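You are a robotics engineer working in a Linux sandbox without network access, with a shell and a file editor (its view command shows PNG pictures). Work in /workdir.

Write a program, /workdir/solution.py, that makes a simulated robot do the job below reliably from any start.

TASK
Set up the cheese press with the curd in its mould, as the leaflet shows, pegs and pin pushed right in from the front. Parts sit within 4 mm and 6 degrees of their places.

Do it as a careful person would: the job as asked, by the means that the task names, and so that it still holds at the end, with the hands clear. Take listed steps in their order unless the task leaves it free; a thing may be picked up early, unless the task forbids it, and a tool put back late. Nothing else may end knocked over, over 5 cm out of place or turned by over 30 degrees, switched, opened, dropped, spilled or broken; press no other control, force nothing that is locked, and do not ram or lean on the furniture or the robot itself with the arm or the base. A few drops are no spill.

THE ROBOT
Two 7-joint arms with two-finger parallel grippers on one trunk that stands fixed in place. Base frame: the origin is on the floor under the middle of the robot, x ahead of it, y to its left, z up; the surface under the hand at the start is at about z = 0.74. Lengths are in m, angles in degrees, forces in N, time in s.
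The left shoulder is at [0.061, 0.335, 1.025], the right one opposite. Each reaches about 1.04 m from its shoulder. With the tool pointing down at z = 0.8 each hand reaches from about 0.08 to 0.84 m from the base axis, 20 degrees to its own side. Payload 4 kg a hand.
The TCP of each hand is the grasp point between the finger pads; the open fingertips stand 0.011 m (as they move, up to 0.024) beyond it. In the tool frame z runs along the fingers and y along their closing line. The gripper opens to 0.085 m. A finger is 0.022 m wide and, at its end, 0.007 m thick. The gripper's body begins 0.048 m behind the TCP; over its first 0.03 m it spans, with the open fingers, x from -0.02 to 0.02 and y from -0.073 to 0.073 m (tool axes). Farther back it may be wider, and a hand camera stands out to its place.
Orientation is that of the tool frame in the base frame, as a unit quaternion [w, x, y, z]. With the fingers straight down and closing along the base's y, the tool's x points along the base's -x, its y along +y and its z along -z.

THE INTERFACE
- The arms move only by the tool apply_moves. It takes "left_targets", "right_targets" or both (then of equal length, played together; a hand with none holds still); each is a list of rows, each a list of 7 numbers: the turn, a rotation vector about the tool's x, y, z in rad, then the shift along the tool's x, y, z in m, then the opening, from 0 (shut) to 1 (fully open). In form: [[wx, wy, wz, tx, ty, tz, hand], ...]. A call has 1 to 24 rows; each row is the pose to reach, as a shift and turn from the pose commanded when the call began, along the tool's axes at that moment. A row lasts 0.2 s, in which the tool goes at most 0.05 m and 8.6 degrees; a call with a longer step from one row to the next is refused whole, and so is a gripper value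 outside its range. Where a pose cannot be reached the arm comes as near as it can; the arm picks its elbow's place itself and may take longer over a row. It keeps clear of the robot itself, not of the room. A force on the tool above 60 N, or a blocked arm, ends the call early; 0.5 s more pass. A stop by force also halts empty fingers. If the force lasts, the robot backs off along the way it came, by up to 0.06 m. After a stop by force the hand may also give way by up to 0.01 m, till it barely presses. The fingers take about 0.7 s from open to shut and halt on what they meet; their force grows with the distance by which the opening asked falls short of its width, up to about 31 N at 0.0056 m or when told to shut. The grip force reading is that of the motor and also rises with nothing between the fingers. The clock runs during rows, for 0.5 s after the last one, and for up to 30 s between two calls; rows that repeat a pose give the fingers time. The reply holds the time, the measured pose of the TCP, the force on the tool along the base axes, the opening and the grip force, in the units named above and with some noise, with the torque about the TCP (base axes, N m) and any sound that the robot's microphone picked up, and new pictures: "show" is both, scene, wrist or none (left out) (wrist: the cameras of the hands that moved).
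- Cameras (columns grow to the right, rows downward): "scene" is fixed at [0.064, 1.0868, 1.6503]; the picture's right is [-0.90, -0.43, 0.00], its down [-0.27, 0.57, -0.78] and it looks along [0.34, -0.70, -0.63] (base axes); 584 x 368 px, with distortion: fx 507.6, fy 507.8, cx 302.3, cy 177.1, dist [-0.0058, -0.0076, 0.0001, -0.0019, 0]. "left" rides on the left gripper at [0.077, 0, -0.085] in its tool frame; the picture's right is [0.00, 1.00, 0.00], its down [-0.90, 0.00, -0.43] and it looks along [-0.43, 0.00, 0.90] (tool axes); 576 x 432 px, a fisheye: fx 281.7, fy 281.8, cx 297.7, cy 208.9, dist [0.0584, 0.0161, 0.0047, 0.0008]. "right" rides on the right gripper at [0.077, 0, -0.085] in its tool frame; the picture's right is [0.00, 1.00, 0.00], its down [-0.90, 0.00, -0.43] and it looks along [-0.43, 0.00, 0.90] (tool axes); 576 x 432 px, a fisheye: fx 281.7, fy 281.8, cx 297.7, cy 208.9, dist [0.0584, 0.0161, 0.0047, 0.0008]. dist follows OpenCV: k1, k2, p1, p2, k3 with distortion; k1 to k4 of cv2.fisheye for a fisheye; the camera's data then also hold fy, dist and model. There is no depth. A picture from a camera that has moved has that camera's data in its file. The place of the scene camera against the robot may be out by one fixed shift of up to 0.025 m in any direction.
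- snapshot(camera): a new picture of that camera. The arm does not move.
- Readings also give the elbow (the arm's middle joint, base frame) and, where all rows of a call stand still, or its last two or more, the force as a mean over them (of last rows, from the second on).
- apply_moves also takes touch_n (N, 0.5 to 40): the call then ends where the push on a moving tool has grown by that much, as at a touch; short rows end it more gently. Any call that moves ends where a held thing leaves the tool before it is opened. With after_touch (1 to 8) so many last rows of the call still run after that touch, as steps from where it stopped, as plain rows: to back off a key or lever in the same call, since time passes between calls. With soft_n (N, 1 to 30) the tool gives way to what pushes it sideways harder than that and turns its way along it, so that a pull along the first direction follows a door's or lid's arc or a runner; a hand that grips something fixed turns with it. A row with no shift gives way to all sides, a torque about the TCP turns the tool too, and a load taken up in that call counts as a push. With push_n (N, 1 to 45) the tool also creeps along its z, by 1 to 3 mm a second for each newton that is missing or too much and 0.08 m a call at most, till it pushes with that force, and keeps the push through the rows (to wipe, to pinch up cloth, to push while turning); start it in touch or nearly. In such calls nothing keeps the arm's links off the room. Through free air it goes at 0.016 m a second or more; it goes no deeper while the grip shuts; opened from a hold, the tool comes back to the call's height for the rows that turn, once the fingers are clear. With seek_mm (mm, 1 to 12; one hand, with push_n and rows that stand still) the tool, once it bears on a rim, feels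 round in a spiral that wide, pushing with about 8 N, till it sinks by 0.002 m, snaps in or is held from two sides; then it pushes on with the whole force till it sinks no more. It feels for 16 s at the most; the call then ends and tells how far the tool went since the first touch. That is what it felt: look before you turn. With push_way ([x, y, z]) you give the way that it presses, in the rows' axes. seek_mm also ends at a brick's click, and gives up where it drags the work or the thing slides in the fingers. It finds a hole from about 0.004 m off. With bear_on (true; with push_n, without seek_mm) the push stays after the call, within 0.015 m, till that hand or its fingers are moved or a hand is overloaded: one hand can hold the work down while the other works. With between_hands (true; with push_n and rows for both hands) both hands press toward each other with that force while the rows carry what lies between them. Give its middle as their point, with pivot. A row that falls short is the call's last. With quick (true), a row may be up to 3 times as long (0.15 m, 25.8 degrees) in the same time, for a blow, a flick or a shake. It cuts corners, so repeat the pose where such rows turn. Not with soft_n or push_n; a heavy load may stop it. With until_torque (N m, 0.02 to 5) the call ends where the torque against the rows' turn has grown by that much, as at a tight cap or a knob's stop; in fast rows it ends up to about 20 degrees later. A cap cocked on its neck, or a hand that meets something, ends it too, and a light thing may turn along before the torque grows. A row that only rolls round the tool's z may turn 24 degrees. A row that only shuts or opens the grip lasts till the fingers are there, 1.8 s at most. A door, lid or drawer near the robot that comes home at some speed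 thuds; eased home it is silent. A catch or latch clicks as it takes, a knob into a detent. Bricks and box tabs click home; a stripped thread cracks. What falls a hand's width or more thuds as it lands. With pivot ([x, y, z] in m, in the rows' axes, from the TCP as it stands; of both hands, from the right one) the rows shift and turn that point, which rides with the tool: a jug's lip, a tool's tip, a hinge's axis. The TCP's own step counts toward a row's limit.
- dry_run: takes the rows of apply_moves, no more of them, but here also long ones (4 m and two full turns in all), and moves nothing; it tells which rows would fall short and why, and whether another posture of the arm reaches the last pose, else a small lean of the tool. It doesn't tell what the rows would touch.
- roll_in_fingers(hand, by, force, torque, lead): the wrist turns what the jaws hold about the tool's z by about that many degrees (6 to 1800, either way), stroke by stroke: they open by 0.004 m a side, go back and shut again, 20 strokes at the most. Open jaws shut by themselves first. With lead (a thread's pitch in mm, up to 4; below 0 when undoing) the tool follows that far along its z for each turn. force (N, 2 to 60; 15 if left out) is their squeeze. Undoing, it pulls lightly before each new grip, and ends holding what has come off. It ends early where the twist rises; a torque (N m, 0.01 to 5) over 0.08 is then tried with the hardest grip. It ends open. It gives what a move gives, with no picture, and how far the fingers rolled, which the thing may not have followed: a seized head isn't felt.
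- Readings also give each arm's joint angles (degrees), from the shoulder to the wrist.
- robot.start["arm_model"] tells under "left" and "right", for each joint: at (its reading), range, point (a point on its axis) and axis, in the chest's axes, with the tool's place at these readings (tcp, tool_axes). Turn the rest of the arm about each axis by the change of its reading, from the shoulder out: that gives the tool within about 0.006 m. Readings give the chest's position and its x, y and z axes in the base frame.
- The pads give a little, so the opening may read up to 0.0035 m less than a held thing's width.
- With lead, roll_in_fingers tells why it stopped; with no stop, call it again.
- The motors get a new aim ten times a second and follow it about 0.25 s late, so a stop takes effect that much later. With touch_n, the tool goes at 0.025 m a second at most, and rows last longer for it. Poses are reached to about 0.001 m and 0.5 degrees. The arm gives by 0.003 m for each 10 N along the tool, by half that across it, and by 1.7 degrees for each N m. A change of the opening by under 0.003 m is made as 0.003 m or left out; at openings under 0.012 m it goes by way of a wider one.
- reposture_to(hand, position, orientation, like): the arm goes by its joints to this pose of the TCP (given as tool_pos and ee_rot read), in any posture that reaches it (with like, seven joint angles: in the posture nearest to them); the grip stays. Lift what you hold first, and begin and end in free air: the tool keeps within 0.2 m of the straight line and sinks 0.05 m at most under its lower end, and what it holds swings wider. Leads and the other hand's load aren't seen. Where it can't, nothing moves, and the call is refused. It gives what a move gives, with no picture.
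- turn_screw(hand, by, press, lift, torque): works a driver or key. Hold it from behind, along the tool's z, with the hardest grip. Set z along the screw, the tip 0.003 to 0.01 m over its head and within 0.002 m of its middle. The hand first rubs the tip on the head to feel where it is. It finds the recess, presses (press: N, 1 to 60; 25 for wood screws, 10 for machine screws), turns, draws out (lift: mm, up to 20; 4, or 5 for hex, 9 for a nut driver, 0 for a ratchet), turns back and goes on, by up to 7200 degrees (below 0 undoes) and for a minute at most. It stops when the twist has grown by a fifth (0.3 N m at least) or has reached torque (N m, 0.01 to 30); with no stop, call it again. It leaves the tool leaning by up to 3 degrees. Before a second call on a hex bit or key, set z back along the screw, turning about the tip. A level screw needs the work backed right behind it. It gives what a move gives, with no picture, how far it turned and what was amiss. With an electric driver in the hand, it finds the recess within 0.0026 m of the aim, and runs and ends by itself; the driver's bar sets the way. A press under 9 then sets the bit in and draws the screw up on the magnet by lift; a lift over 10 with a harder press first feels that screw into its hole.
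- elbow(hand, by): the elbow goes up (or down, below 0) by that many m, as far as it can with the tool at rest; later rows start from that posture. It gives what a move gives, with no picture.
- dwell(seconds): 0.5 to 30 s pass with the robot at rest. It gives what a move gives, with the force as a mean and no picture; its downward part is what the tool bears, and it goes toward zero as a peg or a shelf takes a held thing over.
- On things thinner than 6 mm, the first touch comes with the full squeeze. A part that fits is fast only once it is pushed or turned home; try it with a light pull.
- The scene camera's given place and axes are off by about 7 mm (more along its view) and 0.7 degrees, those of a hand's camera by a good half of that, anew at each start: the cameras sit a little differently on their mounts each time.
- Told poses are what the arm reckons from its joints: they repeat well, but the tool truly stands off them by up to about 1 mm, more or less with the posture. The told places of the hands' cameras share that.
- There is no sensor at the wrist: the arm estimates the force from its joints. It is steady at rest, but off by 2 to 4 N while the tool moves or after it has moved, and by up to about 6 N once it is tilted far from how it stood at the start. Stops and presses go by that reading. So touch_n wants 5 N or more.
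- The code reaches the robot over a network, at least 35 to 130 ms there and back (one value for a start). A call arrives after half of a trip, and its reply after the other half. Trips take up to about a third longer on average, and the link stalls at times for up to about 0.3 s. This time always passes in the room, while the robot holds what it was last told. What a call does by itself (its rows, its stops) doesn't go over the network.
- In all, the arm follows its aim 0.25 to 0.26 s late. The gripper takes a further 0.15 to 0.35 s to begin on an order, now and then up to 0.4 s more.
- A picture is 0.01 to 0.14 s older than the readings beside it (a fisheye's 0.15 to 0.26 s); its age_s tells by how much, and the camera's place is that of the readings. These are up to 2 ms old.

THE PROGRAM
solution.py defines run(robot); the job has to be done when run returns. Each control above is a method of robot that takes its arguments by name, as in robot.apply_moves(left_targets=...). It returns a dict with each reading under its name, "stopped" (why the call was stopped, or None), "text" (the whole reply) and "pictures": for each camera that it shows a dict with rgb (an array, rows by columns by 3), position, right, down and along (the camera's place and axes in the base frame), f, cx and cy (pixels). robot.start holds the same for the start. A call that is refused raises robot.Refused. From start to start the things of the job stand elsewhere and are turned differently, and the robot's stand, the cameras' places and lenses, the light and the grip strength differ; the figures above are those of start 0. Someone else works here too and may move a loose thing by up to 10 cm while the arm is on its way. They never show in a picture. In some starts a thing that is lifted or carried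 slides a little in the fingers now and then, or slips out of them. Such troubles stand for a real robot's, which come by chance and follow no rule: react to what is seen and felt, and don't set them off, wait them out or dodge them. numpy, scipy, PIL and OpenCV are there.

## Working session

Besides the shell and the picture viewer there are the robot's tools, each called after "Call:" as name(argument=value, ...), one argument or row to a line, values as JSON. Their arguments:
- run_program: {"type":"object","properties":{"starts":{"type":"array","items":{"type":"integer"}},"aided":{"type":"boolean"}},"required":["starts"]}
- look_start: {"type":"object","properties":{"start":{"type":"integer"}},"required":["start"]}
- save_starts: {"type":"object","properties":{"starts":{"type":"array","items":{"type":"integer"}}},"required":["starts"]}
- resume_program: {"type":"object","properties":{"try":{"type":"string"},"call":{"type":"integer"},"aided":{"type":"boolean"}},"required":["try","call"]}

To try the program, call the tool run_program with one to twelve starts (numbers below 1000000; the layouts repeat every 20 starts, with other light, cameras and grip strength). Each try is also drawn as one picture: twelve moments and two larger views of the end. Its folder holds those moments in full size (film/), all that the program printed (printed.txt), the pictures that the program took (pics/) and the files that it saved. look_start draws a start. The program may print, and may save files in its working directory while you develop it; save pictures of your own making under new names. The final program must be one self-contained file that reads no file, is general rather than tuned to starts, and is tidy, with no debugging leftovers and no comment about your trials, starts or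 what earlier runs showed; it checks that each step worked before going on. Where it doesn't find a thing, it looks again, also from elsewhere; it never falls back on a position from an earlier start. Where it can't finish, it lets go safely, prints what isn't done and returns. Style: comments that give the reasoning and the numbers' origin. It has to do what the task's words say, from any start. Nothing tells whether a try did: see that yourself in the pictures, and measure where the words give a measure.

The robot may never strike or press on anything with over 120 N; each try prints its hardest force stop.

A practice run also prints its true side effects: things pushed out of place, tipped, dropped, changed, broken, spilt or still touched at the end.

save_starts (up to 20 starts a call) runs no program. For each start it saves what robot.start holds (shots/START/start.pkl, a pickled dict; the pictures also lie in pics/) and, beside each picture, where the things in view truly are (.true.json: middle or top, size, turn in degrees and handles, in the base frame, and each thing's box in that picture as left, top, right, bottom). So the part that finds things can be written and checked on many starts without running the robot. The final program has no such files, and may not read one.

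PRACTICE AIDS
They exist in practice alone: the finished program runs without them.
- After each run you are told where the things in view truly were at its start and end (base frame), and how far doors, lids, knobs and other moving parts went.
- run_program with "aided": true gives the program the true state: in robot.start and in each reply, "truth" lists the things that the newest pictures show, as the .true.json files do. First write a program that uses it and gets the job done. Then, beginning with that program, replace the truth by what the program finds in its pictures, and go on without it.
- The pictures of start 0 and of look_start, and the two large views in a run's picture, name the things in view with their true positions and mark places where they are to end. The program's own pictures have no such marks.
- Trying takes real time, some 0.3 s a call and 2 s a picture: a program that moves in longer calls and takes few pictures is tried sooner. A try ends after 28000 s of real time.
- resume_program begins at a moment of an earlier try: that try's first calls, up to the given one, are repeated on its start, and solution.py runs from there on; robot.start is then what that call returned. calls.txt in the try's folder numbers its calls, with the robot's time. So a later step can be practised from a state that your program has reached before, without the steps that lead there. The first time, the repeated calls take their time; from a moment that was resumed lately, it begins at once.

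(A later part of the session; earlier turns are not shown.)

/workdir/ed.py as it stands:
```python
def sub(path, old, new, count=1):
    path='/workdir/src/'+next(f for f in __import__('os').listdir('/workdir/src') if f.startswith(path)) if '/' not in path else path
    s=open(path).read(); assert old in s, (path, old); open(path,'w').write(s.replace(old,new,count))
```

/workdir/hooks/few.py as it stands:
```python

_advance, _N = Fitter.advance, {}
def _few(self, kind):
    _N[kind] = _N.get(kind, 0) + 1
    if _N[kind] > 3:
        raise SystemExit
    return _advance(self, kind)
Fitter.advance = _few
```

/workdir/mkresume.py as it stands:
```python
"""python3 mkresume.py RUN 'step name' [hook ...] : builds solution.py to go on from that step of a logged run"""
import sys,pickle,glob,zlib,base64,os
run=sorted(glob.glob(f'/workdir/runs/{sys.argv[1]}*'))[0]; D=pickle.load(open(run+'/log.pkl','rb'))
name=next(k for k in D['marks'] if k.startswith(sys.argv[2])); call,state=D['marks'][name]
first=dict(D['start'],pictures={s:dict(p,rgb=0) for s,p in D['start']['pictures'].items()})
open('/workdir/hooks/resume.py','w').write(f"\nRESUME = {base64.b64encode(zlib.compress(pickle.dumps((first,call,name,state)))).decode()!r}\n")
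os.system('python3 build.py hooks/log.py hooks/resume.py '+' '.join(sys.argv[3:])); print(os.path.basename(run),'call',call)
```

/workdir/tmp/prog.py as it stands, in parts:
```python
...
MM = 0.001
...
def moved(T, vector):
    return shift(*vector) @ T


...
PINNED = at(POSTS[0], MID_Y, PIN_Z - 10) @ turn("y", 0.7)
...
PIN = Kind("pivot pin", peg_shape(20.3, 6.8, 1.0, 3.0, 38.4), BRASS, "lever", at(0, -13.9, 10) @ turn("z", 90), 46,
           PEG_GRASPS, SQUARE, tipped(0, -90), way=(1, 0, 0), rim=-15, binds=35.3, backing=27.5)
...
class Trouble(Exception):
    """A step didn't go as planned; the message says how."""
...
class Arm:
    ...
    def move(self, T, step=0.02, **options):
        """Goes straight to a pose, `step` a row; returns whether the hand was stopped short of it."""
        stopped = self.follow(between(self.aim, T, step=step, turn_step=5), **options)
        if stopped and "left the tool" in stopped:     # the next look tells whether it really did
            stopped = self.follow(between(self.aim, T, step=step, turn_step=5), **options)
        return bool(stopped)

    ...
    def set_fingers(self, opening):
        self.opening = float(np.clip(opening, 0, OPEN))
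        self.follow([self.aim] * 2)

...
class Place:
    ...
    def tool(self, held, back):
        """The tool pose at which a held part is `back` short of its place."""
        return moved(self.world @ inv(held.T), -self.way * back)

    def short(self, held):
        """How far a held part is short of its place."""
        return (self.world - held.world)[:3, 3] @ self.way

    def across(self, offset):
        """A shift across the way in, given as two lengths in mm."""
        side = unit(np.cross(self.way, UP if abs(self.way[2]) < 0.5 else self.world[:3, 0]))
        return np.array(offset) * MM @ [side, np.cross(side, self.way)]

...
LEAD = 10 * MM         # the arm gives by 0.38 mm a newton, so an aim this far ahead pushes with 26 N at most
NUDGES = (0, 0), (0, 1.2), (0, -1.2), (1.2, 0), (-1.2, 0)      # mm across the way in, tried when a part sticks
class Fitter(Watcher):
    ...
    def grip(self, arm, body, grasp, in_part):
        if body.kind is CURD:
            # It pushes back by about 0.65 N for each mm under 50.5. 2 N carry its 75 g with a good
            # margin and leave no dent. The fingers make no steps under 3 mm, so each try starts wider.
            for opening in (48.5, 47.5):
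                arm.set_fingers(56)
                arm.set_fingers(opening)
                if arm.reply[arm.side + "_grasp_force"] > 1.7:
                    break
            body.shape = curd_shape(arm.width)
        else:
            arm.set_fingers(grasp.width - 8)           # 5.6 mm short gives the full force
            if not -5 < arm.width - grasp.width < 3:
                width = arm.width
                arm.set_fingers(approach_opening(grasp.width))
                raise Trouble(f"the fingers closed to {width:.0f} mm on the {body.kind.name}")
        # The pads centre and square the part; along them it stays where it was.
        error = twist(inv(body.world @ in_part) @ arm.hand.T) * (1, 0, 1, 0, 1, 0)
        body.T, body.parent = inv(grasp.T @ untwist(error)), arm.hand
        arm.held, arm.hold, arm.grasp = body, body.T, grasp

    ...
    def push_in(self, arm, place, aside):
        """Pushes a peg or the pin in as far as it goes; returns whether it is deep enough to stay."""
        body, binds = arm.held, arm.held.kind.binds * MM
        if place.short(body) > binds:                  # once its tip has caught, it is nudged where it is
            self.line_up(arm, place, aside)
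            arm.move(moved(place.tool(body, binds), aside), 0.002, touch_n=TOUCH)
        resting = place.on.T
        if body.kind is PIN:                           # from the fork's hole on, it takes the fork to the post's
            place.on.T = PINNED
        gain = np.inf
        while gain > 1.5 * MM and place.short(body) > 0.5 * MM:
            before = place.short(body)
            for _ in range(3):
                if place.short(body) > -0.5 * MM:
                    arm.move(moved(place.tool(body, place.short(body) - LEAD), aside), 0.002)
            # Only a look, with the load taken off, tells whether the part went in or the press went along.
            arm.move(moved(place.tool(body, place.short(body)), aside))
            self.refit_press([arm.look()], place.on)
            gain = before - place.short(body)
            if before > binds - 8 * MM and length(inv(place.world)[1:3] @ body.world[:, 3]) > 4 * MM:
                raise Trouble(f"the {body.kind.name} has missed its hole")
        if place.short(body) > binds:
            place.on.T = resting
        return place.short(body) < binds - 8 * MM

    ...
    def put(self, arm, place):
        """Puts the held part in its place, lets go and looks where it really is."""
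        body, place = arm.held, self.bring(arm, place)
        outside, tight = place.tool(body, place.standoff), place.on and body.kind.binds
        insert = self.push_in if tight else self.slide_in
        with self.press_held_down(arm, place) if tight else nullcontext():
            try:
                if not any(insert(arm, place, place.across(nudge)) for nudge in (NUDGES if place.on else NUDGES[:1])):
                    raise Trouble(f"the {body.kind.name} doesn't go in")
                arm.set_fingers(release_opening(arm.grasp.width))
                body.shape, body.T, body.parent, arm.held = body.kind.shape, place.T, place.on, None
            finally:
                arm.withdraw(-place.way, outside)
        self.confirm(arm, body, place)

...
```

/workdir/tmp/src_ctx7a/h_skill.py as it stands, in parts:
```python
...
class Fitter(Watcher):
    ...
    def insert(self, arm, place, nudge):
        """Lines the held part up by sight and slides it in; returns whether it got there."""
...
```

```bash
cd /workdir; cat src/f_bench.py src/g_plan.py
```

```text
# ---------------------------------------------------------------- keeping clear

TIGHT, ROOMY = 6 * MM, 20 * MM                 # the least gap allowed, and the gap kept when passing
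ROBOT_X = 0.15                                 # the arms' columns and the mast end about here


class Room:
    """What a moving hand could run into, as a cloud of points."""

    def __init__(self, clouds):
        self.points = np.vstack([np.zeros((0, 3)), *clouds])

    def with_hand(self, T, opening):
        return Room([self.points, *(carry(T, shape.skin) for shape in hand_shapes(round(opening)))])

    def gap(self, shape, T, table=True):
        corners = carry(T, shape.corners)
        low, high = corners.min(axis=0), corners.max(axis=0)
        near = self.points[within(self.points, low - ROOMY, high + ROOMY)]
        least = shape.distances(carry(inv(T), near), ROOMY).min(initial=ROOMY)
        return min(least, max(low[2] - TABLE_Z, 0)) if table else least

    @cached_property
    def spots(self):
        """Spots (x, y) in the middle of the table, the roomiest first and a hand's width apart."""
        grid = np.array(list(itertools.product(np.arange(0.36, 0.67, 0.03), np.arange(-0.42, 0.43, 0.03))))
        space, kept = cKDTree(self.points[:, :2]).query(grid)[0], []
        for k in np.argsort(-space):
            if space[k] > 0.04 and all(length(grid[k] - spot) > 0.085 for spot in kept):
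                kept.append(grid[k])
        return kept

    def round_hand(self, T, opening, held=None):
        """The gap round a hand. Fingertips and the held part are known exactly, so they count 5 mm more."""
        tips, rest = hand_shapes(round(opening))
        gaps = [self.gap(tips, T, table=False) + 5 * MM, self.gap(rest, T)]
        if held:
            gaps += [self.gap(held.shape, T @ held.T) + 5 * MM,
                     carry(T @ held.T, held.shape.corners)[:, 0].min() - ROBOT_X]
        return min(gaps)


def routes(arm, A, B):
    """Paths from A to B: up, across and down, turning either way round. The low and direct ones
    come first, then those that bulge out toward the middle of the arm's space, or anywhere."""
    def raised(T, height):
        T = moved(T, UP * max(height - T[2, 3], 0))
        inward = unit((arm.shoulder - T[:3, 3] + WRIST_TO_TCP * T[:3, 2]) * (1, 1, 0))
        return moved(T, 1.2 * inward * max(arm.posture(T)[0] - 0.725, 0))    # draw in where the arm is too short

    chance, middle = np.random.default_rng(0), np.array([0.45, 0.25 * arm.sign, 1.15])
    heights = np.arange(min(A[2, 3], B[2, 3]), 1.2, 0.025)
    plans = [(h, h, middle, share) for share in (0, 0.6) for h in heights]
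    plans += [(*chance.choice(heights, 2), middle + chance.uniform(-1, 1, 3) * (0.2, 0.3, 0.15), 1) for _ in range(150)]
    step = 0.03 if arm.held else 0.04
    for up, down, via, share in plans:
        A2, B2 = raised(A, up), raised(B, down)
        aside = share * (via - (A2 + B2)[:3, 3] / 2)
        for laps in (0, 1, -1):
            across = between(A2, B2, laps, step / (1 + share), least=int(length(aside) * 160))
            across = [moved(T, aside * np.sin(np.pi * (k + 1) / len(across))) for k, T in enumerate(across)]
            # The arm lags behind its aim; a repeated pose keeps it from cutting the corner.
            yield between(A, A2, 0, step) + [A2] + across + [B2] + between(B2, B, 0, step)


def viewpoint(target, distance, yaw, tilt):
    """The tool pose that shows `target` in the upper part of the picture, clear of the fingers."""
    T = turn("z", yaw) @ turn("y", tilt) @ DOWN
    sight = T @ MOUNT @ turn("x", 12)
    return moved(T, np.asarray(target) - sight[:3, 3] - distance * sight[:3, 2])


# ---------------------------------------------------------------- the workplace

# Large and distinct things are sought first; what is found is masked out for the rest.
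SEARCH_ORDER = [FRAME, LEAFLET, LEVER, BAR, LINER, CUP, FOLLOWER, CURD, SAUCER, MOULD, LARGE, PAN,
                PLUNGER, SMALL, PIN, *PEGS]
# Spots (x, y), with the hand's yaw and tilt, that cover the left half of the table; mirrored for the right.
STATIONS = (0.40, 0.44, 70, 10), (0.52, 0.08, 90, 22), (0.66, 0.2, 180, 25), (0.54, 0.3, 270, 2)
SECOND_STATIONS = (0.33, 0.15, 40, 5), (0.62, 0.48, 150, 20), (0.36, 0.35, 220, 10), (0.6, 0.0, 300, -5)


class Bench:
    """The two arms, and where everything is believed to be."""

    def __init__(self, robot):
        self.arms = [Arm(robot, side) for side in HANDS]
        self.things = {}
        self.last_seen = np.array([0.5, 0, TABLE_Z])    # where a missing part is sought first
        self.first_views = [View(robot.start["pictures"][arm.side], arm) for arm in self.arms]

    def other(self, arm):
        return self.arms[arm is self.arms[0]]

    def bodies(self, *but):
        return [b for b in self.things.values() if b not in but]

    def room(self, *but):
        return Room([carry(b.world, b.shape.skin) for b in self.bodies(*but)])

    def room_for(self, arm, *but):
        """Everything in the way of an arm, the other hand included."""
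        other = self.other(arm)
        return self.room(arm.held, *but).with_hand(other.hand.T, other.width)

    def travel(self, arm, goal):
        """Moves through free air by the first route that is in reach and clear of everything."""
        room, start = self.room_for(arm), arm.aim
        opening = max(arm.width, arm.opening)
        floor = min(TIGHT, *(room.round_hand(T, opening, arm.held) for T in (start, goal))) - 0.5 * MM

        def clear(T):
            # Straight above either end a narrow gap will do; further out it has to be wide.
            away = min(length((T - end)[:2, 3]) + gap(T, end)[1] * 1.5 * MM for end in (start, goal))
            return room.round_hand(T, opening, arm.held) >= min(floor + 0.3 * away, ROOMY)

        usable = (poses for poses in routes(arm, start, goal) if arm.can_follow(poses) and all(map(clear, poses)))
        for poses in itertools.islice(usable, 8):
            if len(poses) < 8 or arm.robot_agrees(poses):
                stopped = arm.follow(poses)
                if stopped:
                    raise Trouble(f"the {arm.side} arm was stopped on its way: {stopped}")
                return
        raise NoWay(f"the {arm.side} arm has no clear way")

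    def park(self, arm):
        if gap(arm.aim, arm.home)[0] > 0.01:
            self.travel(arm, arm.home)

    def look_at(self, target, count=2):
        """Close pictures of a spot from different sides, taken by a free hand."""
        poses = np.array([viewpoint(target, distance, yaw, tilt) for distance in (0.24, 0.32)
                          for tilt in (0, 20) for yaw in range(0, 360, 30)])
        free = [arm for arm in self.arms if not arm.held]
        arm, views = min(free, key=lambda arm: arm.strain(poses).clip(0, 1).sum()), []
        self.park(self.other(arm))
        room, strains = self.room_for(arm), arm.strain(poses)
        for k in np.argsort(strains.round(1), kind="stable"):
            if (len(views) < count and strains[k] < 1 and all(gap(poses[k], view.tool)[1] > 70 for view in views)
                    and room.round_hand(poses[k], OPEN) >= ROOMY):
                with suppress(NoWay):
                    self.travel(arm, poses[k])
                    views.append(arm.look())
        return views

    def look_round(self, stations):
        views = []
        for arm in self.arms[::-1]:
            self.park(self.other(arm))
            for x, y, yaw, tilt in stations:
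                with suppress(NoWay):
                    self.travel(arm, viewpoint((x, y * arm.sign, TABLE_Z), 0.43, yaw * arm.sign, tilt))
                    views.append(arm.look())
        return views

    def calibrate(self, views):
        """Finds how the cameras really sit: by the open pads, which are fixed to the hand, and by
        the frame, which has to stay in one place as the hands turn round it."""
        frame, sightings = self.things.get(FRAME), []
        for arm in self.arms:
            own, pads = [v for v in views if v.hand is arm.hand], Body(PADS, parent=arm.hand)
            if not frame:
                arm.mount.T = MOUNT
                lock_on(own, pads, spread_in(MOUNT, np.eye(4), spread(13, 13, 20)))
                arm.mount.T, pads.T = inv(pads.T) @ MOUNT, np.eye(4)
            sightings += [(v, b) for v in own for b in (pads, frame) if b]
        loose = {arm.mount: spread(4, 4, 6, 0.5, 0.5, 0.5) for arm in self.arms}
        priors = dict.fromkeys(loose, MOUNT)
        fit(sightings, {**loose, frame: on_table(frame, 10, 3, 0.3)} if frame else loose, priors=priors)

    def survey(self):
        """Finds everything on the table, looking again from elsewhere for what is missing."""
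        for arm in self.arms:
            arm.unwind()
        views = self.first_views + self.look_round(STATIONS)
        self.calibrate(views)
        for stations in (SECOND_STATIONS, STATIONS, None):
            for kind in SEARCH_ORDER:
                body = kind not in self.things and find(views, kind, self.bodies())
                if body:
                    self.things[kind] = body
                    if kind is FRAME:
                        self.calibrate(views)
            missing = [kind.name for kind in SEARCH_ORDER if kind not in self.things and kind is not SAUCER]
            if not missing or not stations:
                break
            print("Looking again for:", ", ".join(missing))
            views = views[-8:] + self.look_round(stations)
        if FRAME not in self.things:
            raise Trouble("the frame is nowhere to be seen")


# ---------------------------------------------------------------- choosing hand and grasp
# Costs have no unit: 1 stands for a little strain, lean or crowding; inf means that it can't be done.

class Place:
    """Where a part is to go: its seat on another body or, with `on` None, a pose on the table."""

    def __init__(self, kind, on, T):
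        self.kind, self.on, self.T = kind, on, T
        if on:
            self.own_way, self.travel, self.rim, self.push = kind.way, kind.travel * MM, kind.rim * MM, kind.push * MM
        else:
            heights = carry(T, kind.shape.corners)[:, 2]
            self.own_way, self.travel, self.push = -T[2, :3], np.ptp(heights) + 10 * MM, MM
            self.rim = TABLE_Z + MM - T[2, 3]
        self.standoff = self.travel + 12 * MM          # leaves room for a part that has slid in the fingers

    @property
    def world(self):
        return self.on.world @ self.T if self.on else self.T

    @property
    def way(self):
        return self.world[:3, :3] @ self.own_way

    def tool(self, held, back):
        """The tool pose at which a held part is `back` short of its place."""
        return moved(self.world @ inv(held.T), -self.way * back)

    def short(self, held):
        """How far a held part is short of its place."""
        return (self.world - held.world)[:3, 3] @ self.way

    def across(self, offset):
        """A shift across the way in, given as two lengths in mm."""
        side = unit(np.cross(self.way, UP if abs(self.way[2]) < 0.5 else self.world[:3, 0]))
        return np.array(offset) * MM @ [side, np.cross(side, self.way)]

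    def drop(self, in_part, width):
        """How far short of its place a part has to be let go, if the hand is at `in_part` on it."""
        return np.maximum(self.rim - lowest_tip(in_part, width, -self.own_way), 0)


def lowest_tip(T, width, up=UP):
    """For tool poses: the height of the fingertips' lowest corner along `up`."""
    x, y, z, tcp = np.moveaxis(up @ T[..., :3, :], -1, 0)
    return tcp + (tip_reach(width) * z - PAD * abs(x) - width / 2 * abs(y)) * MM


def approach_opening(width):
    return min(width + 16, OPEN)


def release_opening(width):
    return min(width + 9, OPEN)


def hover_height(body, T):
    """How far above a grasp the fingertips clear the part, with a good view of it."""
    skin = carry(body.world, body.shape.skin)
    top = skin[length(skin[:, :2] - T[:2, 3]) < 0.07, 2].max()
    return max(top - lowest_tip(T, OPEN) + 25 * MM, 45 * MM)


def easiest(arm, room, poses, back, opening, extra, limit):
    """The cost and the index of the easiest of several tool poses, if that is under `limit`.
    The hand comes from above to the pose shifted by `back`, then goes straight in."""
    strain = np.maximum(arm.strain(poses), arm.strain(shift(*back) @ poses))
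    turning = angle_between(poses[:, :3, 0], arm.aim[:3, 0])
    usable = (strain < 1) & (angle_between(poses[:, :3, 2], -UP) < 65)
    costs = np.where(usable, extra + 3 * strain ** 2 + turning / 500 + 6 * abs(poses[:, 2, 1]), np.inf)
    path = ([back * s for s in np.linspace(0, 1, int(length(back) / 0.018) + 2)]
            + [back + UP * h for h in (0.025, 0.05, 0.08, 0.12)])
    best = np.inf, None
    for k in np.argsort(costs):
        crowding = 0
        for offset in path:
            if costs[k] + crowding >= limit:
                break
            space = room.round_hand(moved(poses[k], offset), opening)
            crowding = max(crowding, 2.5 * ((ROOMY - space) / (ROOMY - TIGHT)) ** 2 if space >= TIGHT else np.inf)
        if costs[k] + crowding < limit:
            best = limit, _ = costs[k] + crowding, k
    return best


def easiest_pick(arm, room, body, grasp, limit=np.inf):
    """The cost of a grasp, and which of the part's `alike` turns it is best made at."""
    poses = body.world @ body.kind.alike @ grasp.T
    lowest = lowest_tip(poses, grasp.width)
    back = UP * hover_height(body, poses[poses[:, 2, 2].argmin()])
    return easiest(arm, room, poses, back, approach_opening(grasp.width),
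                   np.where(lowest > TABLE_Z + 0.8 * MM, 0, np.inf), limit)


def easiest_put(arm, room, place, in_part, width, limit=np.inf):
    """The same for putting a part that is held at `in_part`. A fall costs too."""
    in_part = place.kind.alike @ in_part
    drops = place.drop(in_part, width)
    poses = place.world @ in_part
    poses[:, :3, 3] -= np.outer(drops, place.way)
    needless = np.maximum(drops - max(place.rim - 9 * MM, 0), 0)
    back = -place.way * (place.standoff - drops[poses[:, 2, 2].argmin()])
    return easiest(arm, room, poses, back, release_opening(width),
                   np.where(needless < 15 * MM, needless / (4 * MM), np.inf), limit)


ASIDE = PAD + 4.5      # mm: a pad this far off a peg's axis still meets its head, but not its tip


def clamp(kind, width, lean, flip, aside):
    """The tool pose, in the frame of a peg's seat, with one pad on the backing and the other `width`
    in front of it. `aside` moves the pads down and sideways, off the peg's axis."""
    base = at(kind.backing - width / 2) @ turn("z", 90)
    x, _, z = carry(turn("y", -lean), (-np.sign(lean) * aside, 0, 0))
    return Grasp(width, x, z, lean, flip, 9, base).T


def easiest_clamp(seat, width, room, arms):
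    """The arm, lean and flip for squeezing a peg home from an opening of `width`."""
    kind = seat.kind

    def cost(arm, lean, flip, limit):
        poses = [(seat.world @ clamp(kind, w, lean, flip, aside), w) for aside, w in ((0, width), (ASIDE, kind.span))]
        return sum(easiest(arm, room, T[None], -0.05 * T[:3, 2], release_opening(w), 0, limit)[0] for T, w in poses)

    return cheapest([(abs(lean) / 25, arm, lean, flip) for lean in (20, -20, 35, -35, 50, -50)
                     for arm in arms for flip in BOTH_WAYS], cost)


def holding_poses(helper, room, seat, pusher, pushing, spare=0):
    """Poses of the shut fingers on the frame's base, with their costs and the best first, for holding
    the press down while the other hand pushes a part to its seat and ends at the pose `pushing`.
    Poses that cost `spare` more than the best are of no interest."""
    frame, bones, found = seat.on.chain()[-1].world, pusher.bones(pushing), []
    room = Room([room.points[room.points[:, 2] > TABLE_Z + (BASE_Z + 2) * MM]])    # the base is meant to be touched
    room = room.with_hand(pushing, 25).with_hand(moved(pushing, -seat.way * seat.standoff), 25)
    line = carry(inv(frame), seat.world[:3, 3])[0] / MM
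    stances = np.array([turn("z", yaw) @ top_grasp(0, 0, BASE_Z + 2, lean).T
                        for lean in (0, -20, 20, -35, 35) for yaw in range(0, 360, 30)])
    for y, x in itertools.product((-40, -72, 0), (90, 135, 45, 0, -110, -140)):
        poses = frame @ at(x, y) @ stances
        apart = length(helper.bones(poses)[:, :, None] - bones).min(axis=(1, 2))
        # Far from the line of the push the press would swivel. Held at y = -40 it stands a push
        # of 33 N and a pull of 19 N without tipping. The arms are 0.1 m thick.
        extra = (((x - line) / 150) ** 2 + ((y + 40) / 30) ** 2 + angle_between(poses[:, :3, 2], -UP) / 25
                 + np.where(apart > 0.12, np.maximum(0.2 - apart, 0) / 0.03, np.inf))
        cost, k = easiest(helper, room, poses, UP * 0.03, 0, extra, found[0][0] + spare if found else np.inf)
        if k is not None:
            found = sorted([*found, (cost, poses[k])], key=lambda option: option[0])
    return found


def cheapest(options, extra, limit=np.inf):
    """The option (cost, ...) that costs least with extra(..., limit) added; `options` are sorted."""
    best = (np.inf,) + (None,) * (len(options[0]) - 1 if options else 1)
    for cost, *rest in options:
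        if cost >= limit:
            break
        total = cost + extra(*rest, limit - cost)
        if total < limit:
            best, limit = (total, *rest), total
    return best


def table_places(body, room):
    """Ways to lay a part down clear of everything else, with a cost for not being upright."""
    kind = body.kind
    here = [] if body.parent else [carry(body.T, kind.shape.middle)[:2]]
    for spot, rest in itertools.product(here + room.spots, kind.rests):
        centred = moved(rest, carry(rest, kind.shape.middle) * (-1, -1, 0))
        for yaw in [0] if kind.stands(rest) else range(0, 360, 30):
            T = shift(*spot, TABLE_Z) @ turn("z", yaw) @ centred
            if (within(carry(T, kind.shape.corners), (0.27, -0.56), (0.74, 0.56)).all()
                    and room.gap(kind.shape, T, table=False) > 12 * MM):
                yield angle_between(rest[:3, 2], UP) / 30, Place(kind, None, T)


RELAY = 3.0            # the cost of laying a part down on the way, to take it anew


def next_move(body, seat, room, arms):
    """The arm, the grasp and the place for a part's next move: to its seat if that can be done well,
    else to a place on the table from where it can."""
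    def rated(cost):
        options = [(grasp.cost / 2 + cost(arm, grasp), arm, grasp) for arm in arms for grasp in body.kind.grasps]
        return sorted((o for o in options if o[0] < np.inf), key=lambda o: o[0])

    def seating(arm, grasp):
        cost, k = easiest_put(arm, room, seat, grasp.T, grasp.width)
        if body.kind.binds and k is not None:
            T = seat.world @ body.kind.alike[k] @ grasp.T
            # A hand that leans toward the post would meet it before the peg is home.
            holds = T[:3, 2] @ seat.way > -0.01 and holding_poses(arms[arm is arms[0]], room, seat, arm, T)
            return cost + holds[0][0] if holds else np.inf
        return cost

    picks, puts = rated(lambda arm, grasp: easiest_pick(arm, room, body, grasp)[0]), rated(seating)
    if not picks or not puts:
        raise NoWay(f"no hand can get at the {body.kind.name}" + ("'s place" if picks else ""))
    put_costs = {(arm, grasp): cost for cost, arm, grasp in puts}
    best = *cheapest(picks, lambda arm, grasp, _: put_costs.get((arm, grasp), np.inf)), seat
    least = picks[0][0] + RELAY + puts[0][0]
    for tipping, place in table_places(body, room) if best[0] > least + 0.5 else ():
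        laid, spare = Body(body.shape, place.T, None, body.kind), best[0] - RELAY
        onward = cheapest(puts, lambda arm, grasp, limit: easiest_pick(arm, room, laid, grasp, limit)[0],
                          spare - picks[0][0])[0]
        # A part that lies upside down needs two relays; the first one only has to bring it nearer to upright.
        if tipping < angle_between(body.world[:3, 2], UP) / 30 - 1:
            onward = min(onward, 30 + tipping)
        cost, arm, grasp = cheapest(
            picks, lambda arm, grasp, limit: easiest_put(arm, room, place, grasp.T, grasp.width, limit)[0],
            spare - onward if onward < np.inf else 0)
        if arm:
            best = cost + RELAY + onward, arm, grasp, place
        if best[0] < least + 0.5:
            break
    if best[1] is None:
        raise NoWay(f"no hand can take the {body.kind.name} to its place")
    return best[1:]
```

```bash
cd /workdir; cat src/b_parts.py
```

```text
# ---------------------------------------------------------------- the hand

DOWN = turn("y", 180)                          # fingers straight down, camera toward the robot
MOUNT = shift(0.077, 0, -0.085) @ turn("y", -25.5) @ turn("z", 90)    # the camera in the tool frame
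OPEN = 85.0                                    # mm
PAD = 11.0                                     # half a finger's width, mm


def tip_reach(width):
    """How far the fingertips stand beyond the TCP (mm): they swing on links of 57.5 mm."""
    return 10.8 + np.sqrt(57.5 ** 2 - (37 - (OPEN - width) / 2) ** 2) - 44


def link(start, end, half_width, half_thickness):
    """A bar of the finger linkage between two points (y, z) of the tool frame."""
    dy, dz = np.subtract(end, start)
    T = shift(0, *np.array(start) * MM) @ turn("x", np.degrees(np.arctan2(dz, dy)))
    return Box((-half_width, half_width), (-3, np.hypot(dy, dz) + 3), (-half_thickness, half_thickness), T=T)


@lru_cache(maxsize=None)
def hand_shapes(width, grown=0.0):
    """The fingertips and the rest of the hand at an opening (mm), as measured in pictures of
    one hand taken by the other. A `grown` hand is the one that its own camera sees."""
    y, tip, g = width / 2, tip_reach(width), grown
    knuckle = np.interp(width, (0, OPEN), (55, 62)), np.interp(width, (0, OPEN), (-62, -88))
    tips, rest = [], [Box((-19 - g, 19 + g), (-20, 20), (-100, -47 + g)),         # palm
                      Box((-19, 19), (-40, 40), (-100, -65))]
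    if not grown:
        rest += [Lathe([(0, -360), (52, -360), (52, -260), (39, -150), (38, -97), (0, -97)]),    # wrist
                 Box((-55, -30), (-19, 19), (-121, -80)),                         # cable housing
                 Box((35, 81), (-47, 47), (-160, -134)),                          # the arm's sensor head
                 Box((38, 99), (-16, 16), (-122, -80))]                           # camera and bracket
    for s in (-1, 1):
        tips += [Box((-PAD - g, PAD + g), (s * (y - g / 2), s * (y + 7 + g)), (tip - 38, tip + g)),
                 Box((-8 - g, 8 + g), (s * (y + 6), s * (y + 11.5 + g)), (tip - 38, tip - 7 + g))]
        rest += [Box((-14 - g, 14 + g), (s * (y + 2 - g), s * (y + 32 + g)), (tip - 52, tip - 37 + g)),
                 link((s * (y + 25), tip - 46), (s * knuckle[0], knuckle[1]), 14 + g, 7 + g),
                 link((s * knuckle[0], knuckle[1]), (s * 30, -84), 14, 7),
                 link((s * (y + 8), tip - 45), (s * 13, -76), 19.5 + g, 6.5 + g)]
    return Shape(tips), Shape(rest)


# The open finger pads: a target for the camera that is fixed in the tool frame.
PADS = Shape([Box((-10.9, 10.9), (s * 42.57, s * 49.15), (-26.3, 10.9)) for s in (-1, 1)])


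class Grasp:
    """The hand's pose in a part's frame (or in `base`), closing along its y.

    The point (x, z) lies on the pads' middle line, `depth` from their tips (all in mm). With
    `lean` the wrist moves toward -x; the camera is on the -x side, or with `flip` on the +x side."""

    def __init__(self, width, x, z, lean=0, flip=False, depth=0, base=np.eye(4), cost=0.0):
        self.T = base @ at(x, 0, z) @ turn("y", -lean) @ turn("z", 180 * flip) @ DOWN @ at(z=depth - tip_reach(width))
        self.width, self.cost = width, cost


def top_grasp(width, x, z, lean=0, flip=False, base=np.eye(4), cost=0.0):
    """A grasp from above, with the fingertips' lowest corners at the height z."""
    return Grasp(width, x, z + PAD * abs(np.sin(np.radians(lean))), lean, flip, 0, base, cost + abs(lean) / 25)


def round_grasps(width, z):
    """Across an upright round part. A leaning pad is moved on, so that its low corner stays near the part."""
    return [top_grasp(width, 5 if lean else 0, z, lean, flip)
            for lean, flip in ((0, False), (18, False), (18, True), (35, True))]


def slanted_grasps(width, z, depth, leans=(45, 135), x=0):
    """Grasps that serve both while a part stands and while it lies, to turn it from one to the other."""
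    return [Grasp(width, x, z, lean, flip, depth, cost=2.5) for lean in leans for flip in (False, True)]


# ---------------------------------------------------------------- the press and its parts
# All sizes are in mm and were measured by fitting these shapes to close-up pictures.
# In the frame's axes x runs to the right (seen from the front), y to the back and z up
# from the table, with the origin under the middle of the base.

MID_X, MID_Y = -55.05, 32.65                   # the middle of the platform
POSTS = MID_X - 75, MID_X + 75                 # the tall post and the short one
BASE_Z, PLATFORM_Z, SHOULDER_Z, PEG_Z, PIN_Z = 18.8, 52.6, 159.5, 179.7, 221.9
SPIKE_X = 270.0                                # from the lever's pivot to the spike for the weights


def frame_shape():
    solids = [Box((-164.8, 164.8), (-97.35, 97.35), (0, BASE_Z), True, 1.6),
              Box((MID_X - 57.7, MID_X + 57.7), (MID_Y - 58, MID_Y + 58), (BASE_Z, PLATFORM_Z), False, 0.5),
              Lathe([(28.75, BASE_Z, 0), (28.75, 24.7), (23.4, 24.7), (23.4, BASE_Z, 0)], (MID_X, -59.1, 0))]
    marks, cleat = [], ((PLATFORM_Z, 58.1), False, 0.75)
    for s, x, top, holes in ((-1, POSTS[0], 236, (PEG_Z, PIN_Z)), (1, POSTS[1], 208.7, (PEG_Z,))):
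        # A post, its tenon, and the flat of the tenon's chamfered top.
        for half_x, half_y, z, bevel in ((13.15, 17, (BASE_Z, SHOULDER_Z), 2.4), (7, 7, (SHOULDER_Z, top - 4.4), 0.3),
                                         (4.1, 4.1, (top - 0.5, top), 0)):
            solids.append(Box((x - half_x, x + half_x), (MID_Y - half_y, MID_Y + half_y), z, False, bevel))
        solids.append(Box((MID_X + s * 50.35, MID_X + s * 57.2), (MID_Y - 30.15, MID_Y + 30.15), *cleat))
        for t in (-1, 1):
            solids.append(Box((MID_X + s * 20.5, MID_X + s * 44.55), (MID_Y + t * 50.35, MID_Y + t * 57.2), *cleat))
            marks += [round_hole(3.4, (x, MID_Y + t * 7, z), "y") for z in holes]
    return Shape(solids, marks)


def pot_shape(foot, rim, bore, height, floor, floor_z):
    return Shape([Lathe([(0, 0), (foot, 0), (rim, height), (bore, height), (floor, floor_z), (0, floor_z)])])


def pan_shape():
    out, inner, wall = 48.8, 45.9, (3.2, 16)
    solids = [Box((-out, out), (-out, out), (0, 3.2)), Box((-out, out), (inner, out), wall, False)]
    for s in (-1, 1):
        solids += [Box((s * inner, s * out), (-out, out), wall, False),
                   Box((s * 6.8, s * out), (-out, -inner), wall, False),
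                   Box((s * 6.8, s * 8.7), (-77.4, -out), (0, 8.8))]            # the spout's cheeks
        solids += [Lathe([(3, 3.2), (1.5, 9, 0), (0, 9)], (s * 29.2, t * 29.2, 0)) for t in (-1, 1)]
    return Shape(solids)


def curd_shape(width=53.2):
    """The curd is soft: the fingers flatten all of it to their opening."""
    return Shape([Lathe([(0, 0), (24, 0, 0), (26.6, 4.5), (26.6, 28, 0), (25.7, 32), (0, 33.5)], squash=width / 53.2)])


def peg_shape(head, half, bevel, radius, length):
    """Along x, with the origin where the shaft leaves the head."""
    return Shape([Box((-head, 0), (-half, half), (-half, half), True, bevel),
                  Lathe([(radius, 0, 0), (radius, length - 3.2, 0), (1.1, length), (0, length)], axis="x")])


def lever_shape():
    """Along x, with the origin under the pivot."""
    solids = [Box((16.1, 292), (-7.55, 7.55), (0, 19.3), True, 0.3),
              Lathe([(0, 19.3), (14.9, 19.3), (14.9, 22.2), (3.2, 22.2, 0), (3.2, 60, 0), (1.5, 63.3), (0, 63.3)],
                    (SPIKE_X, 0, 0))]
    solids += [Box((-12.9, 40), (s * 7.55, s * 13.6), (0, 19.3), True, 0.3) for s in (-1, 1)]
    return Shape(solids, [round_hole(3.5, (0, y, 10), "y") for y in (-13.6, -7.55, 7.55, 13.6)])


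def weight_shape(radius, height):
    return Shape([Lathe([(4.1, 0, 0), (radius, 0), (radius, height), (4.1, height), (4.1, 0, 0)])])


class Kind:
    """What is known of a part beforehand.

    `seat` is its pose in the frame of the part it goes `on`; it gets there along `way` (in its
    own axes) from `travel` mm off. `alike` lists the turns that leave it the same, `rests` the ways
    in which it can lie on the table, the usual one first. At its seat the fingertips have to stay
    `rim` mm behind its origin. It is pushed up to `push` mm past its seat, to be sure that it is home.
    A part that fits tightly `binds` so many mm short of its seat, and has a `backing`: a face of the
    press, so many mm on, to squeeze it against. In its seat a part has the `play` given (mm, degrees)."""

    def __init__(self, name, shape, colour, on=None, seat=None, travel=0, grasps=(), alike=np.eye(4)[None],
                 rests=(np.eye(4),), way=(0, 0, -1), rim=1.5, push=1.0, binds=0, backing=0, yaws=(0, 360),
                 play=(0.7, 0.7, 0.3, 0.2, 0.2, 0.5)):
        self.name, self.shape, self.colour, self.on, self.seat = name, shape, colour, on, seat
        self.travel, self.grasps, self.alike, self.way = travel, grasps, alike, np.array(way, float)
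        self.rests = [shift(z=-carry(T, shape.corners)[:, 2].min()) @ T for T in rests]
        self.rim, self.push, self.binds, self.backing, self.yaws, self.play = rim, push, binds, backing, yaws, play
        self.round = alike is ROUND
        self.span = backing - shape.lo[0] / MM         # from the backing to the end of the head, once it is home

    def stands(self, T):
        """Whether a round part has its axis upright, so that its yaw means nothing."""
        return self.round and abs(T[2, 2]) > 0.99


def tipped(*angles):
    return [turn("y", a) for a in angles]


# Colours are ranges of lightness, redness, yellowness and contrast: see View.tints.
ANY, NEUTRAL = (-9, 9), (-0.05, 0.08)
WOOD = (-0.8, 0.6), (0.11, 0.28), (0.16, 0.4), ANY
BRASS = ANY, (0.06, 0.4), (0.38, 9), ANY
YELLOW = ANY, (0.08, 0.4), (0.6, 9), ANY
CREAM = (-0.35, 9), (-0.02, 0.115), (0.14, 0.4), ANY
TAN = ANY, (0, 0.22), (0.14, 0.7), ANY         # cream in the liner's yellow light
BROWN = (-1.3, -0.22), (0.08, 0.4), (0.02, 0.24), ANY
BLUE = ANY, (-9, 0), (-9, -0.11), ANY
RED = ANY, (0.45, 9), ANY, ANY
GREEN = ANY, (-9, -0.08), (0.07, 9), ANY
BLACK = (-9, -0.45), NEUTRAL, NEUTRAL, ANY
WHITE = (0.1, 9), NEUTRAL, (-0.03, 0.11), (0.04, 9)    # unlike the wall, it has detail
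STEEL = ANY, NEUTRAL, NEUTRAL, (0.06, 9)       # as grey as the table: only its edges show

ROUND = np.array([turn("z", a) for a in range(0, 360, 15)])
# A peg may be rolled by half of the 6 degrees allowed, which adds 15 mm to the arm's reach.
SQUARE = np.array([turn("x", a + roll) for a in range(0, 360, 90) for roll in (0, -3, 3)])
BOTH_WAYS = (False, True)

# The pads stay 2.5 mm behind the head's face, so that the head, not a finger, meets the wood.
PEG_GRASPS = [top_grasp(14, -2.5 - PAD * np.cos(np.radians(lean)), -5, lean, flip, cost=cost)
              for lean, flip, cost in ((0, False, 0.9), (15, False, 0), (30, False, 0),
                                       (30, True, 0.8), (45, True, 0.8), (60, True, 0.8), (0, True, 5), (15, True, 3))]
PEG_GRASPS += slanted_grasps(14, 3, 0, [-45, -25], x=-10)
PEG_SHAPE = peg_shape(19.7, 6.92, 1.4, 2.93, 35.8)

# A part that has been dropped may lie on its side, tipped by 90 degrees less its taper, or upside down.
FRAME = Kind("frame", frame_shape(), WOOD)
CUP = Kind("whey cup", pot_shape(21.8, 25.7, 22.7, 31, 19.5, 3.9), BLUE, "frame", at(MID_X, -59.1, 19.8), 14,
           round_grasps(51.5, 11) + slanted_grasps(50, 17, 8), ROUND, tipped(0, 82.8, 180), rim=6.5)
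# Too wide for the jaws, the pan is taken by its back wall, between the two cleats there.
PAN = Kind("drip pan", pan_shape(), STEEL, "frame", at(MID_X, MID_Y, 53.4), 13,
           [top_grasp(3, 0, 5, lean, flip, at(y=47.4)) for lean in (0, -18, 18) for flip in BOTH_WAYS])
MOULD = Kind("mould", pot_shape(34.7, 37.7, 34.2, 50, 31.4, 5), WHITE, "drip pan", at(z=4), 20,
             round_grasps(75.5, 30) + slanted_grasps(74, 25, 8), ROUND, tipped(0, 86.6, 180), rim=14)
# The fingers fit neither between liner and mould nor between curd and liner: they stop above the
# rim, and the part sinks the rest of the way.
LINER = Kind("liner", pot_shape(30.2, 33.9, 30.7, 58, 28.4, 3.5), YELLOW, "mould", at(z=4.3), 53,
             round_grasps(68, 44) + slanted_grasps(66, 29, 8), ROUND, tipped(0, 86.4, 180), rim=47.7)
CURD = Kind("curd", curd_shape(), CREAM, "liner", at(z=4), 64,
            round_grasps(53, 9) + slanted_grasps(53, 19, 10, [45]), ROUND, tipped(0, 90), rim=57)
FOLLOWER = Kind("follower", Shape([Lathe([(0, 0), (27.85, 0), (27.85, 6.5), (13.2, 6.5, 0), (13.2, 33.1),
                                          (11.1, 33.1), (8.65, 28.7), (0, 28.7)])]), RED, "liner", at(z=38.2), 28,
                round_grasps(26, 16) + slanted_grasps(26, 24, 3, [60]) + slanted_grasps(55.5, 3, 8, [150]),
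                ROUND, tipped(0, 118.8, 180), rim=12, push=0.5)
BAR = Kind("guide bar", Shape([Box((-96.7, 96.7), (-16.95, 16.95), (-8, 8))],
                              [hole for z in (-8, 8) for hole in (round_hole(8.65, (0, 0, z)),
                                                                  square_hole(7.6, (-75, 0, z)),
                                                                  square_hole(7.6, (75, 0, z)))]), WOOD,
           "frame", at(MID_X, MID_Y, SHOULDER_Z + 8), 84,
           [top_grasp(34, 0, -5.5, lean) for lean in (0, -18, 18, -35)],
           np.array([turn("z", a) @ turn("x", b) for a in (0, 180) for b in (0, 180)]), rim=-20)
# A peg is home when its head meets the guide bar's front.
PEGS = [Kind(name, PEG_SHAPE, BROWN, "frame", at(x, MID_Y - 17.2, PEG_Z) @ turn("z", 90), 34,
             PEG_GRASPS, SQUARE, tipped(0, -90), way=(1, 0, 0), rim=-15, binds=22.8, backing=34.2)
        for name, x in zip(("left peg", "right peg"), POSTS)]
# It stands on its head. Taken by the shaft it is laid down, and then taken up by the head.
PLUNGER = Kind("plunger", Shape([Lathe([(0, 0), (6.6, 0), (8, 2.3, 0), (8, 69.4, 0), (14.95, 69.4), (14.95, 82),
                                        (0, 82)])]), WOOD, "guide bar", at(z=-38), 53,
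               slanted_grasps(16, 45, 4, (125, 135, 145)) + slanted_grasps(30, 76, 7, (35, 45, 55)),
               ROUND, tipped(180, 84.2))
# Until it is pinned, the lever rests on the plunger and the short post, with its fork 2 mm high.
PINNED = at(POSTS[0], MID_Y, PIN_Z - 10) @ turn("y", 0.7)
LEVER = Kind("lever", lever_shape(), WOOD, "frame", at(POSTS[0], MID_Y, PIN_Z - 8) @ turn("y", 1.9), 30,
             [top_grasp(15, 110, 3, lean, flip, cost=1.5 * flip) for lean in (0, -18, 18, -35) for flip in BOTH_WAYS],
             rim=-20, push=0, play=(1.2, 0.25, 1, 0.3, 0.6, 0.5))
PIN = Kind("pivot pin", peg_shape(20.3, 6.8, 1.0, 3.0, 38.4), BRASS, "lever", at(0, -13.9, 10) @ turn("z", 90), 46,
           PEG_GRASPS, SQUARE, tipped(0, -90), way=(1, 0, 0), rim=-15, binds=35.3, backing=27.5)
# The weights are let go just above their seats, since a push there would tip the press.
LARGE = Kind("large weight", weight_shape(23.6, 15.5), BLACK, "lever", at(SPIKE_X, 0, 22.3), 48,
             round_grasps(47.5, 2.5), ROUND, push=-1)
SMALL = Kind("small weight", weight_shape(16.6, 13.5), BRASS, "lever", at(SPIKE_X, 0, 38.3), 32,
             round_grasps(33.5, 2.5), ROUND, push=-1)
STEPS = [CUP, PAN, MOULD, LINER, CURD, FOLLOWER, BAR, *PEGS, PLUNGER, LEVER, PIN, LARGE, SMALL]

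# Things that are only in the way. The leaflet, an A3 sheet, faces the robot and leans back by 27 degrees.
SAUCER = Kind("saucer", Shape([Lathe([(0, 0), (30, 0, 0), (42.7, 8.5), (30, 4, 0), (0, 4)])]), GREEN, alike=ROUND)
LEAFLET = Kind("leaflet", Shape([Box((-210, 210), (0, 2), (0, 297), T=turn("x", -27))]), WHITE, yaws=(-130, -45))
```

```bash
cd /workdir; cat > /tmp/e1.py <<'EOF'
from ed import sub
sub('h', '''        resting = place.on.T
        if body.kind is PIN:                           # from the fork's hole on, it takes the fork to the post's
            place.on.T = PINNED
        gain = np.inf
        while gain > 1.5 * MM and place.short(body) > 0.5 * MM:
            before = place.short(body)
            for _ in range(3):
                if place.short(body) > -0.5 * MM:
                    arm.move(moved(place.tool(body, place.short(body) - LEAD), aside), 0.002)
''', '''        resting, gain = place.on.T, np.inf
        while gain > 1.5 * MM and place.short(body) > 0.5 * MM:
            if body.kind is PIN:                       # from the fork's hole on, it takes the fork to the post's
                place.on.T = PINNED
            before = place.short(body)
            for lead in (0, LEAD, LEAD, LEAD):         # across first: under load it wouldn't shift
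                if place.short(body) > -0.5 * MM:
                    arm.move(moved(place.tool(body, place.short(body) - lead), aside), 0.002)
''')
sub('h', '''                if not any(insert(arm, place, place.across(nudge)) for nudge in (NUDGES if place.on else NUDGES[:1])):
                    raise Trouble(f"the {body.kind.name} doesn't go in")
''', '''                fitted = any(insert(arm, place, place.across(nudge)) for nudge in (NUDGES if place.on else NUDGES[:1]))
                # A tight part that has caught by a few mm is left there, to be squeezed home.
                if not fitted and not (tight and place.short(body) < (body.kind.binds - 4) * MM):
                    raise Trouble(f"the {body.kind.name} doesn't go in")
''')
sub('h', '''            arm.set_fingers(grasp.width - 8)           # 5.6 mm short gives the full force
''', '''            arm.set_fingers(0 if body.kind.binds else grasp.width - 8)    # 5.6 mm short gives the full force
''')
EOF
export OMP_NUM_THREADS=1 OPENBLAS_NUM_THREADS=1 PYTHONPATH=$PYTHONPATH:/workdir:/workdir/tmp; python3 /tmp/e1.py; python3 mkresume.py 040 pivot hooks/few.py; ls; ls tries 2>/dev/null | tail -5
```

```text
solution.py 2010 lines
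040_start1 call 360
base0.py
build.py
bundle.py
dev.py
ed.py
fit1.py
fit2.py
fit3.py
fit4.py
fit5.py
fit6.py
hooks
lg.py
mkresume.py
montage.py
off.py
pics
runs
sheet.py
shots
solution.py
src
start0
tmp
```

Call:
resume_program(
  try="040_start1",
  call=360,
)

```text
start 1: the program ran to its end; ended at 827 s after 108 calls; force stops 0; side effects: none; picture: runs/042_start1/film.png
truly, at the start (base frame, m): cheese press frame middle [0.536, 0.017, 0.858], turned -89.0 degrees; whey cup middle [0.631, 0.275, 0.755], turned -14.0 degrees; drip pan middle [0.502, 0.503, 0.748], turned -127.0 degrees; cheese mould middle [0.669, 0.383, 0.765], turned -143.0 degrees; mould liner middle [0.398, 0.309, 0.769], turned -48.0 degrees; curd round middle [0.72, 0.147, 0.757], turned 126.0 degrees; mould follower middle [0.604, -0.247, 0.757], turned -95.0 degrees; guide bar middle [0.445, -0.276, 0.748], turned 92.0 degrees; locking peg middle [0.519, -0.213, 0.747], turned -103.0 degrees; locking peg middle [0.523, -0.31, 0.747], turned -102.0 degrees; plunger middle [0.665, -0.349, 0.781], turned -56.0 degrees; press lever middle [0.335, -0.252, 0.772], turned -93.0 degrees; pivot pin middle [0.543, -0.347, 0.747], turned -89.0 degrees; large press weight middle [0.554, -0.409, 0.748], turned 25.0 degrees; small press weight middle [0.699, -0.216, 0.747], turned -124.0 degrees; curd saucer middle [0.52, 0.255, 0.744], turned -90.0 degrees
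truly, at the end (base frame, m): cheese press frame middle [0.537, 0.017, 0.858], turned -89.0 degrees; whey cup middle [0.476, 0.071, 0.775], turned -88.0 degrees; drip pan middle [0.554, 0.073, 0.802], turned -89.0 degrees; cheese mould middle [0.569, 0.074, 0.823], turned -98.0 degrees; mould liner middle [0.569, 0.075, 0.831], turned -47.0 degrees; mould follower middle [0.569, 0.075, 0.857], turned -125.0 degrees; guide bar middle [0.569, 0.072, 0.908], turned 91.0 degrees; locking peg middle [0.561, -0.003, 0.92], turned -89.0 degrees; locking peg middle [0.558, 0.147, 0.92], turned -89.0 degrees; plunger middle [0.568, 0.072, 0.91], turned -152.0 degrees; press lever middle [0.571, 0.007, 0.981], turned -89.0 degrees; pivot pin middle [0.562, 0.147, 0.962], turned -89.0 degrees; large press weight middle [0.574, -0.124, 0.977], turned -48.0 degrees; small press weight middle [0.574, -0.123, 0.992], turned -137.0 degrees

[pivot pin c360 L0] l4 hold[ 46.3 -54. ]37deg F[ 2.6 -3.  43.4] push:-0.7 frame(-0.2 0 0 0 0 0) seen(-1.1 0.5 0.3 0 0.2 -0.1)0.76/0.79 
[large weight c419 L10] r0 in:0.7 seen(-0.2 -0.3 -0.2 0.2 0.2 0)0.72/0.47 
[small weight c444 L17] r0 in:2.5 seen(0.4 -0.4 0.6 0.1 -0.3 0)0.58/0.79 The press is set up.

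[end call 468 303s]
```

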